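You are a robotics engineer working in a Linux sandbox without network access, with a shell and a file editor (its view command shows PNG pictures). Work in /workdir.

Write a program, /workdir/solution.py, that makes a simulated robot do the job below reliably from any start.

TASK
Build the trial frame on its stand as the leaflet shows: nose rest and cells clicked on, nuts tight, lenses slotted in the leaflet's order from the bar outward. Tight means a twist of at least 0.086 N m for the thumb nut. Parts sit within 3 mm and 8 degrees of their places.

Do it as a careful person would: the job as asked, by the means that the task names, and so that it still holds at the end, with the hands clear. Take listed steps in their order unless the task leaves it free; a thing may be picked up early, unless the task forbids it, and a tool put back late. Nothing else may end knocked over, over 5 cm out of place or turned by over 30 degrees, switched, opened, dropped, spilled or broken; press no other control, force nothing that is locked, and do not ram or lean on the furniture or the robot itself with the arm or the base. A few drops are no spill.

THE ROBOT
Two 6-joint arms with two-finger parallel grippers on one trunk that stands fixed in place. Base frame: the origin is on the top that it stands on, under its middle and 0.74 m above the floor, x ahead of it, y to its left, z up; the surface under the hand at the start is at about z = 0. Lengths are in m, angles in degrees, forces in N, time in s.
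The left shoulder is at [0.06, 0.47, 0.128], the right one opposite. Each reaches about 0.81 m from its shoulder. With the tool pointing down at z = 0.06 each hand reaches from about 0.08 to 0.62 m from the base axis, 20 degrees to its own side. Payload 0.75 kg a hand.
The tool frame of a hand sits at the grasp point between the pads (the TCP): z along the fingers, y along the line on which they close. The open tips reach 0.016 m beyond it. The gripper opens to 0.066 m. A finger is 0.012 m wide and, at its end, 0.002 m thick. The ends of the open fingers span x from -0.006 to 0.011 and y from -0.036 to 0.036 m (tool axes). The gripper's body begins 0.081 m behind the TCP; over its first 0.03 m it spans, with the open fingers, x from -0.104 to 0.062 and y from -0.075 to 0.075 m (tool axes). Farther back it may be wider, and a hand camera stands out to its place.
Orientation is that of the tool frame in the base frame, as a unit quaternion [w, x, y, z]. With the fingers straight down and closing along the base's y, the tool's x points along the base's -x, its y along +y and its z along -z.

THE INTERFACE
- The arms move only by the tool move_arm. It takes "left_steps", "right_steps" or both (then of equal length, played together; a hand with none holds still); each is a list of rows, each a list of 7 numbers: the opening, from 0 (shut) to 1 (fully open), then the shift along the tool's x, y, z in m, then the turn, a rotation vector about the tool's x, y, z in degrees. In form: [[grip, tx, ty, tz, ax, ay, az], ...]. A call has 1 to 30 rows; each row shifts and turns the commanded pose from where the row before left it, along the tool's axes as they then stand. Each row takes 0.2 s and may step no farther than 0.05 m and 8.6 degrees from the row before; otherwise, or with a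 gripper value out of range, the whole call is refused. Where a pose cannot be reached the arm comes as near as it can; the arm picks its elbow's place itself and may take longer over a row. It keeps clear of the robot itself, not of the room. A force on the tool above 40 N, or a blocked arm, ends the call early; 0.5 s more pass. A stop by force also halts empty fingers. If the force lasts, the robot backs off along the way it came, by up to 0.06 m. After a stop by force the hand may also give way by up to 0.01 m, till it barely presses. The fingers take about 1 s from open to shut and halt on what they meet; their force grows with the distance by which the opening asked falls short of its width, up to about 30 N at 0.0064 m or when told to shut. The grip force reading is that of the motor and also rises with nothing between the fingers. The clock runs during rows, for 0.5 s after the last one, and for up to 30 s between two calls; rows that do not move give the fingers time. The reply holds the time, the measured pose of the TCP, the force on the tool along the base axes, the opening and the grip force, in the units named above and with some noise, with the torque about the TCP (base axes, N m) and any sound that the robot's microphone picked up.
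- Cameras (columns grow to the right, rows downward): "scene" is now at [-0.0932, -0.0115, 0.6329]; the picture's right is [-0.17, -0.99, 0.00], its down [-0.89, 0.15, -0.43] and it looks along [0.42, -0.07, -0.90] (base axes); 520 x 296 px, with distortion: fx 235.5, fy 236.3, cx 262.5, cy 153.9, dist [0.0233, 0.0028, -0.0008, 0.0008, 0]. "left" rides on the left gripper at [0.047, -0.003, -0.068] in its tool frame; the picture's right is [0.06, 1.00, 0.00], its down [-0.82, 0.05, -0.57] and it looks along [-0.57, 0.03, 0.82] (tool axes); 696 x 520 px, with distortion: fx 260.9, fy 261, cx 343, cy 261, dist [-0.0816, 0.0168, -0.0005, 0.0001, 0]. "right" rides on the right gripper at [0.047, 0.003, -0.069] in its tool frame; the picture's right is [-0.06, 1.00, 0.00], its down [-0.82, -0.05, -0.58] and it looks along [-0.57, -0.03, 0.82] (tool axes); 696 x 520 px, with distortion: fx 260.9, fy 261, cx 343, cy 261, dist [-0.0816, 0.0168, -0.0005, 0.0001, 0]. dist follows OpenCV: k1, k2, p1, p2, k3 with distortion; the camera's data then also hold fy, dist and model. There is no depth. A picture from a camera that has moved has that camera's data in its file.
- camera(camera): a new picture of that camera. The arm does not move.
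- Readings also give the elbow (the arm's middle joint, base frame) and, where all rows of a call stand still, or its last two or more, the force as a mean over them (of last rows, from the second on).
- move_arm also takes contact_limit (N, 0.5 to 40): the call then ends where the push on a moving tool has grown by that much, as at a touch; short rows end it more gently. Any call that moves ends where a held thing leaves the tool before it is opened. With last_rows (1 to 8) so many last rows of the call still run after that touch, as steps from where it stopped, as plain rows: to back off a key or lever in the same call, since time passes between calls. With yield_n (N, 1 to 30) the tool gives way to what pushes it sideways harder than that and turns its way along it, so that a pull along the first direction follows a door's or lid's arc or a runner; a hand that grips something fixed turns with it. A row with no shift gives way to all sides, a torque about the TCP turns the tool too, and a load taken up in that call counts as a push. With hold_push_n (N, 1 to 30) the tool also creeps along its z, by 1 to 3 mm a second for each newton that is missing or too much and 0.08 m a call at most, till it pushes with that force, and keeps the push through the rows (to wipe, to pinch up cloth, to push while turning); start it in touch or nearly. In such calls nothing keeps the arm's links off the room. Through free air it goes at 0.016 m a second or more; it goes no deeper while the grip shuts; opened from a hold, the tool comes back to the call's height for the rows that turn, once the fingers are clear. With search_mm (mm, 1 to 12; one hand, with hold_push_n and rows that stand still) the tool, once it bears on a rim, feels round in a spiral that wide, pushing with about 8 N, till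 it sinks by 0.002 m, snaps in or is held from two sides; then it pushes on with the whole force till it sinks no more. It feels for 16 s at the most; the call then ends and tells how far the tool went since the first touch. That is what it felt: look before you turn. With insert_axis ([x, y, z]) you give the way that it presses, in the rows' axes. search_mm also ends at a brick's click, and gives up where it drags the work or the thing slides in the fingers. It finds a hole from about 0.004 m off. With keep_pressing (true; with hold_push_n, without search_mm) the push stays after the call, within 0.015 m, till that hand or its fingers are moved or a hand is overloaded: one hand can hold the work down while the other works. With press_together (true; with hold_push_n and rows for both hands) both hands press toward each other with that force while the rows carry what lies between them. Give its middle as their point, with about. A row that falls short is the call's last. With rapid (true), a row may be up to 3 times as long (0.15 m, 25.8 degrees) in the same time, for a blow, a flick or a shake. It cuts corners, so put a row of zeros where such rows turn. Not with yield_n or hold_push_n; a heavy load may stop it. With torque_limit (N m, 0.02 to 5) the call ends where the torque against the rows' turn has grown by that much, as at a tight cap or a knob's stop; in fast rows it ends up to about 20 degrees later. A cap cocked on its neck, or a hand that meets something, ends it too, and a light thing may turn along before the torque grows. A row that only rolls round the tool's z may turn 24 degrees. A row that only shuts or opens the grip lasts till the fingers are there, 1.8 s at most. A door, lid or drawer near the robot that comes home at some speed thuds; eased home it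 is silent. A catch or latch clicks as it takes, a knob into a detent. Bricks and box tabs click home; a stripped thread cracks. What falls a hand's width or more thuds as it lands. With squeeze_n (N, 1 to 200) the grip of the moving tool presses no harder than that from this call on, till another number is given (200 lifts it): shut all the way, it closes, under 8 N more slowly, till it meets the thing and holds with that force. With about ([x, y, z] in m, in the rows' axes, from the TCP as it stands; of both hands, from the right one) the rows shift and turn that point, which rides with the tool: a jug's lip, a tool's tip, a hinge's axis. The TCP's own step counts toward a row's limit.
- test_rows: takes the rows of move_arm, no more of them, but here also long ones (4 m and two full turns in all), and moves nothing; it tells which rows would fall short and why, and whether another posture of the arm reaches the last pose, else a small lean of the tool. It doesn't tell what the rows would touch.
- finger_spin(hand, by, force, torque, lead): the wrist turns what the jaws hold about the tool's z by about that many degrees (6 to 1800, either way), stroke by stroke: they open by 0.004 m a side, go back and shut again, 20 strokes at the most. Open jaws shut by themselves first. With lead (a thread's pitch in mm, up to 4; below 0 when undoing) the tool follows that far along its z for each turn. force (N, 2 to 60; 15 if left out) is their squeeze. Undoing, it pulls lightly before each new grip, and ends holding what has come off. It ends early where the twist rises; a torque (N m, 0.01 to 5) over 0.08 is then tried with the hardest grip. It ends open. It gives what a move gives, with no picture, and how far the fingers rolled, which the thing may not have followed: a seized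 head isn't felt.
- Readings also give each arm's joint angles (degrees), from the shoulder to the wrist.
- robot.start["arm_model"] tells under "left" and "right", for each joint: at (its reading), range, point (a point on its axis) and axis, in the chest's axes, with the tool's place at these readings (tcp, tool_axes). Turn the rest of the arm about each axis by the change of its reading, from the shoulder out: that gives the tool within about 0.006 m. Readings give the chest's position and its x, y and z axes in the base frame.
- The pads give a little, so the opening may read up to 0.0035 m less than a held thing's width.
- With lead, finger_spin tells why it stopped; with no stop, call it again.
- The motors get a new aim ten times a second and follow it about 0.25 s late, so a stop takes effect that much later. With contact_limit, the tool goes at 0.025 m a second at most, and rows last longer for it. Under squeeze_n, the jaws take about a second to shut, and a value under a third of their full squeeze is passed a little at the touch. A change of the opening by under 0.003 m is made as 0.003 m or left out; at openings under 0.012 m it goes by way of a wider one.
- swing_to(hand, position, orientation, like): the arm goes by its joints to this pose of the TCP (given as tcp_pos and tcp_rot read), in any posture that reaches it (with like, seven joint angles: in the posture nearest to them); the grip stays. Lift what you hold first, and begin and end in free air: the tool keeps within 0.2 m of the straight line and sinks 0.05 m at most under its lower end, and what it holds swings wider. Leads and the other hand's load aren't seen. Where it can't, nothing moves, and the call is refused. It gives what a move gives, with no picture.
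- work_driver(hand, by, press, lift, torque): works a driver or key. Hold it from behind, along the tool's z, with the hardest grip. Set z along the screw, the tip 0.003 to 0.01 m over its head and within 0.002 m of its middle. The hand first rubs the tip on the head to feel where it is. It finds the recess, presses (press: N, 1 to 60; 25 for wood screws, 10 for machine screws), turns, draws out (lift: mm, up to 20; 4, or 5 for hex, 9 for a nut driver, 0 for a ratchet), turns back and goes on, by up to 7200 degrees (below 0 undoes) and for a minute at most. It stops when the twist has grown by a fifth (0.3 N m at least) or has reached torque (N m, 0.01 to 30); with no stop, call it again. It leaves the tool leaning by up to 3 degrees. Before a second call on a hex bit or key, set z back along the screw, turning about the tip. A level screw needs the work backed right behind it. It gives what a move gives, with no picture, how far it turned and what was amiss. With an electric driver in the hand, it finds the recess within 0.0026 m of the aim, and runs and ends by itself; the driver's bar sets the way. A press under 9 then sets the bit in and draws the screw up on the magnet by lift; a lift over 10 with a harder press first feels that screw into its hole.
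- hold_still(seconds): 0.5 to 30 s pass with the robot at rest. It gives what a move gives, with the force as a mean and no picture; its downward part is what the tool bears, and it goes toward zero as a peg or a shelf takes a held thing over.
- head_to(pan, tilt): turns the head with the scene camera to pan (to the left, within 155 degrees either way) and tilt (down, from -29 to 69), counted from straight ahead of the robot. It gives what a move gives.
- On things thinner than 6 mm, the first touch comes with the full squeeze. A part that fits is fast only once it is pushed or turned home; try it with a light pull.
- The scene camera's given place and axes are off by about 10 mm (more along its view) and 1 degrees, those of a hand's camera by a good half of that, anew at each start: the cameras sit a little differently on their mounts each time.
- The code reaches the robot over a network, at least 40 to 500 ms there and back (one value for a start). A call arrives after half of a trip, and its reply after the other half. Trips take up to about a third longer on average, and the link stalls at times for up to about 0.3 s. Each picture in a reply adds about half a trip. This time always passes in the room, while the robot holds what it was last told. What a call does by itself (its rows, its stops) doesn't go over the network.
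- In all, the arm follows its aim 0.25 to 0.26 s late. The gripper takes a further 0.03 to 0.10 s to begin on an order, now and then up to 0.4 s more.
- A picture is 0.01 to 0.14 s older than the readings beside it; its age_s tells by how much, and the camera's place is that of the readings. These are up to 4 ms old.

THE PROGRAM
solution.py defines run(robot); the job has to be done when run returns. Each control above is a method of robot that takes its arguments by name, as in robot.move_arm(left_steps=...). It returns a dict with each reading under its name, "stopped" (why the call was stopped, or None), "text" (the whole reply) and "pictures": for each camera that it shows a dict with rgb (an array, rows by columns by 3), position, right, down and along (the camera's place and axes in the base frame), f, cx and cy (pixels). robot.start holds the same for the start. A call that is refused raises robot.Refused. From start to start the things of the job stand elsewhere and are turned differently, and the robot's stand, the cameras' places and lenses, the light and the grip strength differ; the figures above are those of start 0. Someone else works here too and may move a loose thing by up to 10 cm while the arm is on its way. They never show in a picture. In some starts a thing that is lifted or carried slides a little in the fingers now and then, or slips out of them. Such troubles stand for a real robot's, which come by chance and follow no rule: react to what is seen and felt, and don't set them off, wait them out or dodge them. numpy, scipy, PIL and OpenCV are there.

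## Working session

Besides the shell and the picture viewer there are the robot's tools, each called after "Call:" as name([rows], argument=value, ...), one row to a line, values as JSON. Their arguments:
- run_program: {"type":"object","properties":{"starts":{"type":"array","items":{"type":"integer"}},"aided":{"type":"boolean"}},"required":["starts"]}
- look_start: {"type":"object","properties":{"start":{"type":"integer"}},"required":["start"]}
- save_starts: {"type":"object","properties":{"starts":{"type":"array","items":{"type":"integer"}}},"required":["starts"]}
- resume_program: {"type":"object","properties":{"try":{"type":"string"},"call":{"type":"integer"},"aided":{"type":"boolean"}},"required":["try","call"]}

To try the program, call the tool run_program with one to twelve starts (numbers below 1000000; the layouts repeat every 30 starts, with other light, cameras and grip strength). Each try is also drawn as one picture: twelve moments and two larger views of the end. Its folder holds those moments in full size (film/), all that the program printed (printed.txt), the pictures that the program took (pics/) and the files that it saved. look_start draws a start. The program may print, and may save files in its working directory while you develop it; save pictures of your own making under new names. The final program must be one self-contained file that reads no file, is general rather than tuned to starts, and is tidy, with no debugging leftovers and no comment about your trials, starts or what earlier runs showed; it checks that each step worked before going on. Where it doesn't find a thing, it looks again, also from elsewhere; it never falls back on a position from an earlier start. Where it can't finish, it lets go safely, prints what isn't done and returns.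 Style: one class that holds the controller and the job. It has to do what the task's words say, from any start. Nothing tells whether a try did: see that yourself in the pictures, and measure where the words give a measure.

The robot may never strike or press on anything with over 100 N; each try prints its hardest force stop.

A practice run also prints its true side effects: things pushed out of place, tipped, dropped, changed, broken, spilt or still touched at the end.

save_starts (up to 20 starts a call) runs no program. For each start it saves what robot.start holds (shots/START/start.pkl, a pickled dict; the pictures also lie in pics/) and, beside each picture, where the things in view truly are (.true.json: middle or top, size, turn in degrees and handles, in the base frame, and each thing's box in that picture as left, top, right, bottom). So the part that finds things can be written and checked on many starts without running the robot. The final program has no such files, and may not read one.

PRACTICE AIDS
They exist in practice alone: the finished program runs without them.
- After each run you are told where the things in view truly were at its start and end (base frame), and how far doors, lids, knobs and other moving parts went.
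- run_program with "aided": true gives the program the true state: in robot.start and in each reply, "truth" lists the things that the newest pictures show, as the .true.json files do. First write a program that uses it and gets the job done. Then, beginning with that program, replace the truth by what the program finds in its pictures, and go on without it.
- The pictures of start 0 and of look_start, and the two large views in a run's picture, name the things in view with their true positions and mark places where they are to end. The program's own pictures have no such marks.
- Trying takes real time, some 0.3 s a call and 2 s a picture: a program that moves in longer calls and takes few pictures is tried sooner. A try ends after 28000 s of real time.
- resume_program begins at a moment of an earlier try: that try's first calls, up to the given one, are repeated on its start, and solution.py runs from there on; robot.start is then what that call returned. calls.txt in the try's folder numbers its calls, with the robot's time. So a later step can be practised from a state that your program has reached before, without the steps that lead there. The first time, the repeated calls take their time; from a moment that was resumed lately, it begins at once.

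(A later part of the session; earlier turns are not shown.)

```bash
cd /workdir && cat src/c_vision.py && grep -n "^def \|^[A-Z_]* = \|^class " src/a_geom.py && cat my/d4.py c.sh lg.sh
```

```text
# ---------------------------------------------------------------------------
# Pictures, and the fitting of shapes to the edges seen in them.
# ---------------------------------------------------------------------------

# Direction of each paint in the plane of log colour ratios, the leeway of that
# direction, and the least and most strength of the colour.
PAINTS = {'teal': (161, 14, 0.22, 9), 'wood': (9, 14, 0.16, 0.85), 'orange': (-7, 12, 0.6, 9),
          'brass': (17, 9, 0.72, 9), 'red': (-25, 16, 0.35, 9), 'blue': (186, 13, 0.3, 9),
          'yellow': (16, 9, 0.72, 9), 'green': (110, 38, 0.17, 9)}


def ramp(x, low, high):
    return np.clip((x - low) / (high - low), 0, 1)


def colour_ratios(image):
    r, g, b = np.moveaxis(np.log(image + 8), -1, 0)
    return r - b, g - (r + b) / 2


def grey_level(rgb):
    """The colour that the grey bench top has in a picture."""
    pixels = cv2.resize(np.float32(rgb), None, fx=0.25, fy=0.25, interpolation=cv2.INTER_AREA).reshape(-1, 3)
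    warm, green = colour_ratios(pixels)
    lit, middle = pixels.mean(1) > 60, (0.0, 0.04)
    for reach in (0.25, 0.15, 0.08):
        near = lit & (np.hypot(warm - middle[0], green - middle[1]) < reach)
        if near.sum() < 50:
            return np.full(3, 140.0)
        middle = np.median(warm[near]), np.median(green[near])
    return np.median(pixels[near], 0)


def make_view(picture, white):
    """A picture of a hand camera, with the maps that the fitting needs."""
    raw = cv2.GaussianBlur(np.float32(picture['rgb']), (0, 0), 0.6)
    image = raw * np.float32(130 / white)
    grey = image.mean(2, keepdims=True)
    vivid = grey + 1.6 * (image - grey)
    warm, green = colour_ratios(image)
    return SimpleNamespace(
        focal=np.array([picture['f'], picture.get('fy', picture['f'])]),
        centre=np.array([picture['cx'], picture['cy']]), dist=np.array(picture.get('dist', np.zeros(5)), float),
        size=np.array(image.shape[1::-1]), grey=grey[..., 0], paints={}, pose=np.eye(4),
        slope_x=cv2.Scharr(vivid, -1, 1, 0, scale=1 / 32), slope_y=cv2.Scharr(vivid, -1, 0, 1, scale=1 / 32),
        hue=np.degrees(np.arctan2(green, warm)), strength=np.hypot(warm, green),
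        glare=ramp(raw[..., 0], 238, 250) * ramp(raw[..., 1], 205, 230), clear=np.ones(raw.shape[:2], np.float32))


def paint(view, name):
    """For each pixel, how well it agrees with a material (0 to 1)."""
    if name not in view.paints:
        if name in PAINTS:
            hue, leeway, least, most = PAINTS[name]
            leeway = leeway + 20 * ramp(view.grey, 24, 10)
            out = (ramp(np.abs(wrap(view.hue - hue)), 1.5 * leeway, 0.7 * leeway)
                   * ramp(view.strength, 0.6 * least, 1.2 * least) * ramp(view.strength, 1.2 * most, 0.9 * most))
        elif name in ('dark', 'black'):
            out = ramp(view.grey, 105, 65) * ramp(view.strength, 0.6, 0.35)
        elif name in ('pale', 'white'):
            out = ramp(view.grey, 50, 90) * ramp(view.strength, 0.42, 0.25)
        else:
            out = ramp(view.strength, 0.7, 0.3)
        view.paints[name] = np.float32(np.maximum(out, 0.8 * view.glare) if name in ('brass', 'steel') else out)
    return view.paints[name]


def project(view, points):
    """Pixels of points that are given in the camera's frame."""
    z = np.maximum(points[..., 2], 5.0)
    x, y = np.clip(points[..., 0] / z, -3, 3), np.clip(points[..., 1] / z, -3, 3)
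    k1, k2, p1, p2, k3 = view.dist
    r2 = x * x + y * y
    gain = 1 + r2 * (k1 + r2 * (k2 + r2 * k3))
    return np.stack([x * gain + 2 * p1 * x * y + p2 * (r2 + 2 * x * x),
                     y * gain + 2 * p2 * x * y + p1 * (r2 + 2 * y * y)], -1) * view.focal + view.centre


def pixels_of(view, points):
    """Pixels of points that are given in the room's frame."""
    return project(view, carry(inv(view.pose), points))


def sample(image, pixels):
    """Values of a map at pixels; they are zero beyond its border."""
    if pixels.size == 0:
        return np.zeros(pixels.shape[:-1] + image.shape[2:], np.float32)
    flat = np.ascontiguousarray(pixels, np.float32).reshape(-1, pixels.shape[-2], 2)
    return cv2.remap(image, flat, None, cv2.INTER_LINEAR).reshape(pixels.shape[:-1] + image.shape[2:])


def mask_out(view, solids):
    """Mark as not clear the picture's border and what convex solids (in the camera's frame) cover."""
    mask = np.ones(view.grey.shape, np.uint8)
    mask[1:-1, 1:-1] = 0
    for corners in solids:
        points = np.vstack([t * corners[:, None] + (1 - t) * corners for t in (0.25, 0.5)]).reshape(-1, 3)
        points = points[points[:, 2] > 5]
        if len(points) > 2:
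            cv2.fillConvexPoly(mask, cv2.convexHull(project(view, points).round().astype(np.int32)), 1)
    view.clear = np.float32(1 - cv2.dilate(mask, np.ones((5, 5))))


def outline(view, shape, place, others=(), step=3.0):
    """The edge points of a shape that a view should show; all places are in the camera's frame."""
    eye = inv(place)[:3, 3]
    sight = eye - shape.point
    front1, front2 = np.sum(shape.n1 * sight, 1) > 0, np.sum(shape.n2 * sight, 1) > 0
    rim = front1 ^ front2
    k = np.flatnonzero(rim | (front1 & front2 & ~shape.smooth))
    seen = carry(place, shape.point[k])
    pixel = project(view, seen)
    along = (project(view, seen + 0.1 * shape.tangent[k] @ place[:3, :3].T) - pixel) * 10
    keep = ((shape.rank[k] < np.linalg.norm(along, axis=1) * shape.length[k] / step)
            & (sample(view.clear, pixel) > 0.5) & (seen[:, 2] > 15))
    for other, where in [(shape, place), *others]:
        back = inv(where)
        keep[keep] = ~hidden_by(other, back[:3, 3], carry(back, seen[keep]))
    k, seen, pixel = k[keep], seen[keep], pixel[keep]
    normal = unit(along[keep])[:, ::-1] * (1, -1)
    inward = project(view, seen + 0.1 * shape.inward[k] @ place[:3, :3].T) - pixel
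    normal *= np.where(np.sum(normal * inward, 1) > 0, -1, 1)[:, None]
    # How the points move across their edges when the shape moves along and about its own axes.
    slope = np.stack([np.sum((project(view, seen + 0.05 * axis) - pixel) * normal, 1) * 20
                      for axis in place[:3, :3].T], 1)
    return SimpleNamespace(pixel=pixel, normal=normal, rim=rim[k], material=shape.material[k], point=shape.point[k],
                           jacobian=np.c_[slope, np.cross(shape.point[k], slope) * RAD])


def find_edges(view, line, reach, count=5):
    """Look across each point of an outline for the strongest steps; gives their offsets and weights."""
    step = 0.5 if reach < 12 else 1.0
    s = np.arange(-reach - step, reach + 1.5 * step, step)
    n = np.float32(line.normal[:, None])
    at = line.pixel[:, None] + s[None, :, None] * n
    gx, gy = sample(view.slope_x, at), sample(view.slope_y, at)
    across = np.sum((gx * n[..., :1] + gy * n[..., 1:]) ** 2, 2)
    askew = np.sum(gx ** 2 + gy ** 2, 2) - across
    size = np.sqrt(across)
    left, mid, right, at = size[:, :-2], size[:, 1:-1], size[:, 2:], at[:, 1:-1]
    contrast = np.sqrt(np.maximum(across - 2 * askew, 0))[:, 1:-1] / (sample(view.grey, at) + 50)
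    weight = contrast ** 2 / (contrast ** 2 + 0.045 ** 2) * ((mid >= left) & (mid > right))
    weight *= sample(view.clear, at) > 0.5
    for m in np.unique(line.material):
        rows = line.material == m
        inner = sample(paint(view, MATERIALS[m]), at[rows] - 1.6 * n[rows])
        outer = sample(paint(view, MATERIALS[m]), at[rows] + 1.6 * n[rows])
        weight[rows] *= 0.08 + 0.92 * np.where(line.rim[rows, None], inner, np.sqrt(inner * outer))
    offset = s[1:-1] + step * np.clip((left - right) / (2 * (left + right - 2 * mid) - 1e-6), -0.5, 0.5)
    best = np.argsort(-weight, 1)[:, :count]
    return np.take_along_axis(offset, best, 1), np.take_along_axis(weight, best, 1)


def borne_out(offset, weight, shift, blur):
    """For each edge point, how well an edge in the picture bears it out (0 to 1)."""
    return (weight * np.exp(-0.5 * ((offset - shift[..., None]) / blur) ** 2)).max(-1)


def settle(offset, weight, jacobian, x, mean, stiffness, blurs):
    """Move x till the edge points lie on the edges found; gives x and the edges' information."""
    for blur in blurs:
        miss = offset - (jacobian @ x)[:, None]
        share = weight * np.exp(-0.5 * (miss / blur) ** 2)
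        share /= (share.sum(1, keepdims=True) + 0.15) * max(1.2, blur) ** 2
        information = jacobian.T @ (jacobian * share.sum(1)[:, None])
        force = jacobian.T @ np.sum(share * miss, 1) - stiffness @ (x - mean)
        x = x + np.linalg.solve(information + stiffness, force)
    return x, information


def align(sights, shape, prior, cov, leeway=12):
    """Fit a shape to the edges in one or more views, near a pose in the room with a covariance.

    Each sight is a view with the other shapes that may hide it there. The leeway bounds the search,
    in pixels. Gives the pose, the edges' information and pull there, and the share of them that was seen.
    """
    stiffness, place, reach = np.linalg.inv(cov), prior, None
    for turn in range(7):
        lines = [outline(view, shape, inv(view.pose) @ place, others) for view, others in sights]
        jacobian = np.vstack([line.jacobian for line in lines])
        if len(jacobian) < 12:
            return SimpleNamespace(place=prior, support=0.0, count=0, reach=0)
        if reach is None:
            doubt = np.linalg.inv(stiffness + jacobian.T @ jacobian * 2 / (len(jacobian) * leeway ** 2))
            widest = reach = np.clip(3 * np.sqrt(np.sum(jacobian @ doubt * jacobian, 1).mean()), 4, 45)
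        found = [find_edges(view, line, reach) for (view, _), line in zip(sights, lines) if len(line.pixel)]
        offset, weight = (np.vstack(column) for column in zip(*found))
        mean, blurs = twist(inv(place) @ prior), np.geomspace(max(1.3, reach / 6), max(0.9, reach / 16), 6)
        starts = np.zeros((1, 6))
        if turn == 0 and reach > 5:
            starts = np.random.default_rng(0).normal(size=(int(40 * reach), 6)) @ np.linalg.cholesky(doubt).T
            starts[0] = 0
            few = slice(None, None, 1 + len(jacobian) // 120)
            scores = borne_out(offset[few], weight[few], starts @ jacobian[few].T, blurs[0]).sum(1)
            starts = starts[np.argsort(-scores)[:6]]
        fits = [settle(offset, weight, jacobian, x, mean, stiffness, blurs) for x in starts]
        scores = [borne_out(offset, weight, jacobian @ x, blurs[-1]).sum()
                  - 0.5 * (x - mean) @ stiffness @ (x - mean) for x, _ in fits]
        x, information = fits[int(np.argmax(scores))]
        place = stepped(place, x)
        if reach <= 4 and np.abs(jacobian @ x).mean() < 0.5:
            break
        reach = max(4, reach / 3)
    seen = borne_out(offset, weight, jacobian @ x, 1.0)
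    rim = np.concatenate([line.rim for line in lines])
    return SimpleNamespace(place=place, information=information, pull=stiffness @ (x - mean), lines=lines,
                           count=len(seen), seen=seen, reach=widest, prior=prior,
                           support=np.average(seen, weights=np.where(rim, 1, 0.4)))


def level_grid(xs, ys, z):
    return np.stack(np.broadcast_arrays(xs[None, :], ys[:, None], z), -1)


def peaks(score, count, apart):
    """Rows and columns of the highest spots of a map that lie some way apart."""
    top = score >= cv2.dilate(score, np.ones((2 * apart + 1,) * 2, np.uint8))
    rows, columns = np.nonzero(top & (score > 0))
    best = np.argsort(-score[rows, columns])[:count]
    return list(zip(rows[best], columns[best]))


def plate_spots(view, material, half, count):
    """Poses at which a flat rectangle of a material may lie on the bench."""
    cell = 4.0
    xs, ys = np.arange(-20, 620, cell), np.arange(-520, 520, cell)
    pixels = pixels_of(view, level_grid(xs, ys, 8))
    clear = sample(view.clear, pixels)
    evidence = sample(paint(view, material), pixels) * clear
    near = np.arange(-42, 43) * cell
    yaws = np.arange(0, 90 if half[0] == half[1] else 180, 5)
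    scores = []
    for yaw in yaws:
        out = (np.abs(level_grid(near, near, 0) @ rot((0, 0, yaw)))[..., :2] - half).max(-1)
        inside, around = np.float32(out < 0), np.float32((out > 2) & (out < 18))
        scores.append(cv2.filter2D(evidence - 0.35 * clear, -1, inside, borderType=cv2.BORDER_CONSTANT)
                      - 1.5 * cv2.filter2D(evidence, -1, around, borderType=cv2.BORDER_CONSTANT))
    score = np.max(scores, 0) * np.float32(cell ** 2 / (4 * half[0] * half[1])) - np.float32(0.12)
    return [pose((xs[c], ys[r], 0), (0, 0, yaws[np.argmax([s[r, c] for s in scores])]))
            for r, c in peaks(score, count, 25)]


def upright_support(fit):
    """The share of a plate's posts and holders that a fit bears out."""
    upright = np.concatenate([line.point[:, 2] > 12 for line in fit.lines])
    return fit.seen[upright].sum() / (upright.sum() + 20)


def edge_maps(view, known):
    """How strong the edges of a view are in eight directions, apart from those along known outlines."""
    mask = np.zeros(view.grey.shape, np.uint8)
    for line in known:
        mask[tuple(line.pixel.round().astype(int).T[::-1])] = 1
    fresh = view.clear * (1 - 0.8 * cv2.dilate(mask, np.ones((3, 3))))
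    xx, xy, yy = (np.sum(a * b, 2) / (view.grey + 50) ** 2 for a, b in (
        (view.slope_x, view.slope_x), (view.slope_x, view.slope_y), (view.slope_y, view.slope_y)))
    maps = []
    for k in range(8):
        c, s = math.cos(k * math.pi / 8), math.sin(k * math.pi / 8)
        contrast = np.maximum(5 * (c * c * xx + 2 * c * s * xy + s * s * yy) - 4 * (xx + yy), 0)
        maps.append(cv2.GaussianBlur(np.float32(contrast / (contrast + 0.06 ** 2) * fresh), (0, 0), 1.0))
    return maps


def top_outline(shape, rest, count):
    """Some of the level edges that a resting shape shows from above: points, inward directions, materials."""
    point, tangent, inward = carry(rest, shape.point), *(v @ rest[:3, :3].T for v in (shape.tangent, shape.inward))
    up1, up2 = shape.n1 @ rest[2, :3] > 0.05, shape.n2 @ rest[2, :3] > 0.05
    k = np.flatnonzero((up1 ^ up2) & (np.abs(tangent[:, 2]) < 0.6))
    k = k[~hidden_by(shape, carry(inv(rest), 3000 * EZ), shape.point[k])]
    k = k[np.argsort(shape.rank[k] / shape.length[k])[:count]]
    across = unit(np.cross(tangent[k], EZ))
    return point[k], across * np.where(np.sum(across * inward[k], 1) < 0, -1, 1)[:, None], shape.material[k]


def sweep(views, edges, shape, rests, low, high, count):
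    """The likeliest poses of a shape that lies on the bench or on a plate, between two corners."""
    cell, layer = 2.0, 4.0
    pad = int(shape.radius / cell) + 3
    xs, ys = (np.arange(a - pad * cell, b + pad * cell, cell) for a, b in zip(low, high))
    middle = np.r_[(low + high) / 2, 0]

    @functools.cache
    def seen_from(level):
        pixels = [pixels_of(view, level_grid(xs, ys, level * layer)) for view in views]
        return pixels, 255 / np.maximum(sum(sample(view.clear, p) for view, p in zip(views, pixels)), 1)

    @functools.cache
    def evidence(level, channel):
        (pixels, scale), total = seen_from(level), 0
        for view, maps, p in zip(views, edges, pixels):
            if isinstance(channel, str):
                total += sample(paint(view, channel) * view.clear, p)
            else:
                dx, dy = np.diff(pixels_of(view, [middle, middle + rot((0, 0, 22.5 * channel)) @ EY]), axis=0)[0]
                total += sample(maps[round(math.atan2(dx, -dy) * 8 / math.pi) % 8], p)
        return np.uint16(total * scale)

    def mean_over(points, channels):
        total = np.zeros((len(ys) - 2 * pad, len(xs) - 2 * pad), np.uint16)
        for (x, y, level), channel in zip((points / (cell, cell, layer)).round().astype(int).tolist(), channels):
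            total += evidence(level, channel)[pad + y:y - pad, pad + x:x - pad]
        return total * np.float32(1 / 255 / len(points))

    found = []
    for rest in rests:
        point, inward, material = top_outline(shape, rest, 70)
        for yaw, level in itertools.product(np.linspace(0, 360, int(1.3 * shape.radius), False), (0, PLATE_TOP)):
            turn = turn_z(yaw, (0, 0, level))
            at, towards = carry(turn, point), inward @ turn[:3, :3].T
            channels = np.round(np.arctan2(towards[:, 1], towards[:, 0]) * 8 / math.pi).astype(int) % 8
            score = (mean_over(at, channels.tolist())
                     * mean_over((at + 1.5 * towards)[::3], [MATERIALS[m] for m in material[::3]]))
            found += [(score[r, c], pose((xs[c + pad], ys[r + pad], 0)) @ turn @ rest) for r, c in peaks(score, 3, 5)]
    best = []
    for _, place in sorted(found, key=lambda f: -f[0]):
        near = [b for b in best if np.linalg.norm(carry(b, shape.middle) - carry(place, shape.middle)) < 12]
        if len(near) < 6 and all(np.linalg.norm(gap(b, place)[3:]) > 25 for b in near):
            best.append(place)
        if len(best) == count:
            break
    return best


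def merit(fit):
    """A fit's support, marked down where it rests on few edges."""
    return fit.support * fit.count / (fit.count + 15)
13:class Node(SimpleNamespace):
23:RAD = math.pi / 180
26:def unit(v):
31:def rot(v):
36:def rotvec(matrix):
40:def pose(p=(0, 0, 0), turn=(0, 0, 0)):
48:def inv(a):
52:def carry(a, points):
56:def twist(a):
61:def nudge(a, step):
66:def stepped(a, step):
71:def gap(a, b):
76:def adjoint(a):
85:def scatter(frame, spread):
91:def lifted(a, dz):
95:def yaw_of(a):
99:def angle_between(a, b):
103:def wrap(angle):
111:def box(x, y, z):
115:def prism(outline, span, axis=2):
120:def circle(radius, centre=(0, 0), count=24):
125:def ring(inner, outer, span, axis=2, centre=(0, 0), count=24):
130:def plate(half_x, half_y, radius, height):
135:def mirrored(solids, axis=0):
141:def make_shape(parts):
161:def sample_edges(shape, hulls, materials, spacing=0.8):
191:def depth_in(shape, points, reach=0.0):
203:def hidden_by(shape, eye, points):
221:def resting_pose(shape, up):
229:MATERIALS = ['steel', 'teal', 'wood', 'dark', 'orange', 'brass', 'pale',
# dry run of the handling code on the kinematic stand-in, with looks faked
exec(open('dev.py').read()); exec(open('x_log.py').read()); os.chdir('my')
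s=int(sys.argv[1]); S=Sim(s); B=Logged(S,open(f'scene{s}.pkl','rb').read()); B.heard=''; B.touched=False
for t in B.things: t.done=False; t.steps=t.misses=0; t.examined=True
for a in B.arms: a.examined=True
def look(arm,*things): return SimpleNamespace(seen=B.things,arm=arm)
B.look=look; th0=B.take_hold
def take_hold(arm,thing,grasp):
    S.op[arm.name]=grasp.width; sg=B.set_grip; B.set_grip=lambda *a:None; arm.grip=grasp.width/66; arm.opening=grasp.width; th0(arm,thing,grasp); B.set_grip=sg
B.take_hold=take_hold
ph=B.push_home
def push_home(t):
    try: ph(t)
    except Setback: t.done=True
B.push_home=push_home
B.twist_on=lambda arm: 0.3
SKIP=8; B.work()
B.check_frame=lambda:0; [B.park(a) for a in B.arms]
#!/bin/bash
# c.sh run start from to [width]: very compact log
W=${5:-140} ./lg.sh $1 $2 $3 $4 | grep -vE "PLAN|RECOVER|PARK" | sed -E 's/stand [0-9,]+ n[0-9]+ d[0-4]\.[0-9.\/]+; ?//; s/^c[0-9]+ +(lower|press|aside)/\1/; s/\[0\. 0\. 0\. 0\. 0\. 0\.\] //; s/ -?0\. ?\]/]/g' | awk '/^(lower|press|aside)/{printf "%s; ",$0; next} {print}'
#!/bin/bash
# lg.sh run start [from call] [to call]: compact log
sed -E 's/(left|right) joints allow a turn[^|]*\|? ?//; s/(lens|parts) board [0-9,+]+ n[0-9]+ d[0-9]\.[0-9]\/0\.[0-9];? ?//g; s/ +/ /g' runs/$(printf %03d $1)_start$2/log.txt | grep -vE '> move_arm None *$' | awk -v a=${3:-0} -v b=${4:-99999} '{c=substr($2,2)+0} ($2!~/^c[0-9]/)||(c>=a&&c<=b)' | cut -d' ' -f3- | cut -c1-${W:-260}
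```

```bash
cd /workdir && cat my/q8.py && python my/q8.py 20:18 20:27 2>&1 | cut -c1-220 | tail -30; cat my/q3.py
```

```text
exec(open('dev.py').read())
N={'minus sphere lens':'red','plus sphere lens':'black','minus cylinder lens':'yellow','plus cylinder lens':'blue','filter lens':'green','prism lens':'white'}
for run,s in [map(int,a.split(':')) for a in sys.argv[1:]]:
    R={n:[] for n in N}; H={n:[] for n in N}; t0={}
    for e in entries(run,s):
        T=e['truth'] or []; S=[t for t in T if t['name']=='trial frame stand']
        for t in T:
            if t['name'] in N:
                if abs(t['centre'][2]-0.051)<0.003: t0.setdefault(t['name'],e['time']); R[t['name']].append((round(e['time']-t0[t['name']]),t['tilt']))
                elif abs(t['centre'][2]-0.038)<0.002: H[t['name']].append(t['tilt'])
    for n in N:
        o=[];l=None
        for a,b in R[n]:
            if b!=l: o.append(f'{a}s:{b}'); l=b
        print(s,N[n],'home',sorted(set(H[n])),' '.join(o),'end',R[n][-1][0] if R[n] else '')
18 red home [4] 0s:4 121s:7 167s:8 end 307
18 black home [4] 0s:8 end 254
18 yellow home [4] 0s:4 46s:5 113s:7 end 186
18 blue home [4] 0s:4 67s:5 123s:7 end 140
18 green home [4] 0s:8 end 73
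18 white home [4] 0s:5 end 17
27 red home [4] 0s:5 64s:6 127s:8 end 316
27 black home [4] 0s:3 63s:4 121s:5 235s:6 end 252
27 yellow home [4] 0s:5 172s:6 end 189
27 blue home [4] 0s:8 end 131
27 green home [4] 0s:4 57s:5 end 74
27 white home [4] 0s:3 end 17
# q3.py run:start:call:part - why no picks
exec(open('dev.py').read()); exec(open('x_log.py').read()); os.chdir('my')
from collections import Counter
for a in sys.argv[1:]:
    run,s,c,k=map(int,a.split(':')); B=Logged(Sim(s%30),open(f'{folder(run,s)}/states/{c}.pkl','rb').read()); th=B.parts[k]
    P=B.place_of(th); print(a,th.name,th.state,'low',carry(P,th.shape.hull)[:,2].min().round(1),'mid',carry(P,th.shape.middle),'leaflet',B.leaflet[:3,3],yaw_of(B.leaflet))
    pts=B.obstacles(th,P[:3,3]); own=carry(P,th.shape.cloud); C=Counter()
    for arm,g,turn in itertools.product(B.arms,grasps_of(th.model,th.kind),turns_of(th.kind)):
        T=P@turn@g.tool; key=arm.name[0]+str(carry(g.tool,BITE).round().astype(int).tolist()).replace(' ','')+'xyz'[np.abs(g.tool[:3,1]).argmax()]
        if abs(T[2,1])>=0.5 or angle_between(T[:3,2],-EZ)>66: continue
        q=joints_for(arm.name,T,arm.errors)
        if slack(q)<0: continue
        elif B.posture_cost(arm,[T,lifted(T,12)],g.width+8)==math.inf: r='room'
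        elif B.headroom(T,g.width+8)+1.2<0.2: r='floor'
        elif not (w:=B.way_down(arm,T,g.width,pts,(24,14,8),12)): r='things'
        elif not all(hand_clearance(carry(inv(lifted(T,z)),own),w[1],w[1])>1 for z in (5,12,22)): r='own'
        else: r='ok'
        C[key,r]+=1
    print(' '.join(f'{k}:{r}{n}' for (k,r),n in sorted(C.items()))); t=time.time(); st=B.plan(th); print(st and (st.func.__name__,*map(_s,st.args)),time.time()-t)
```

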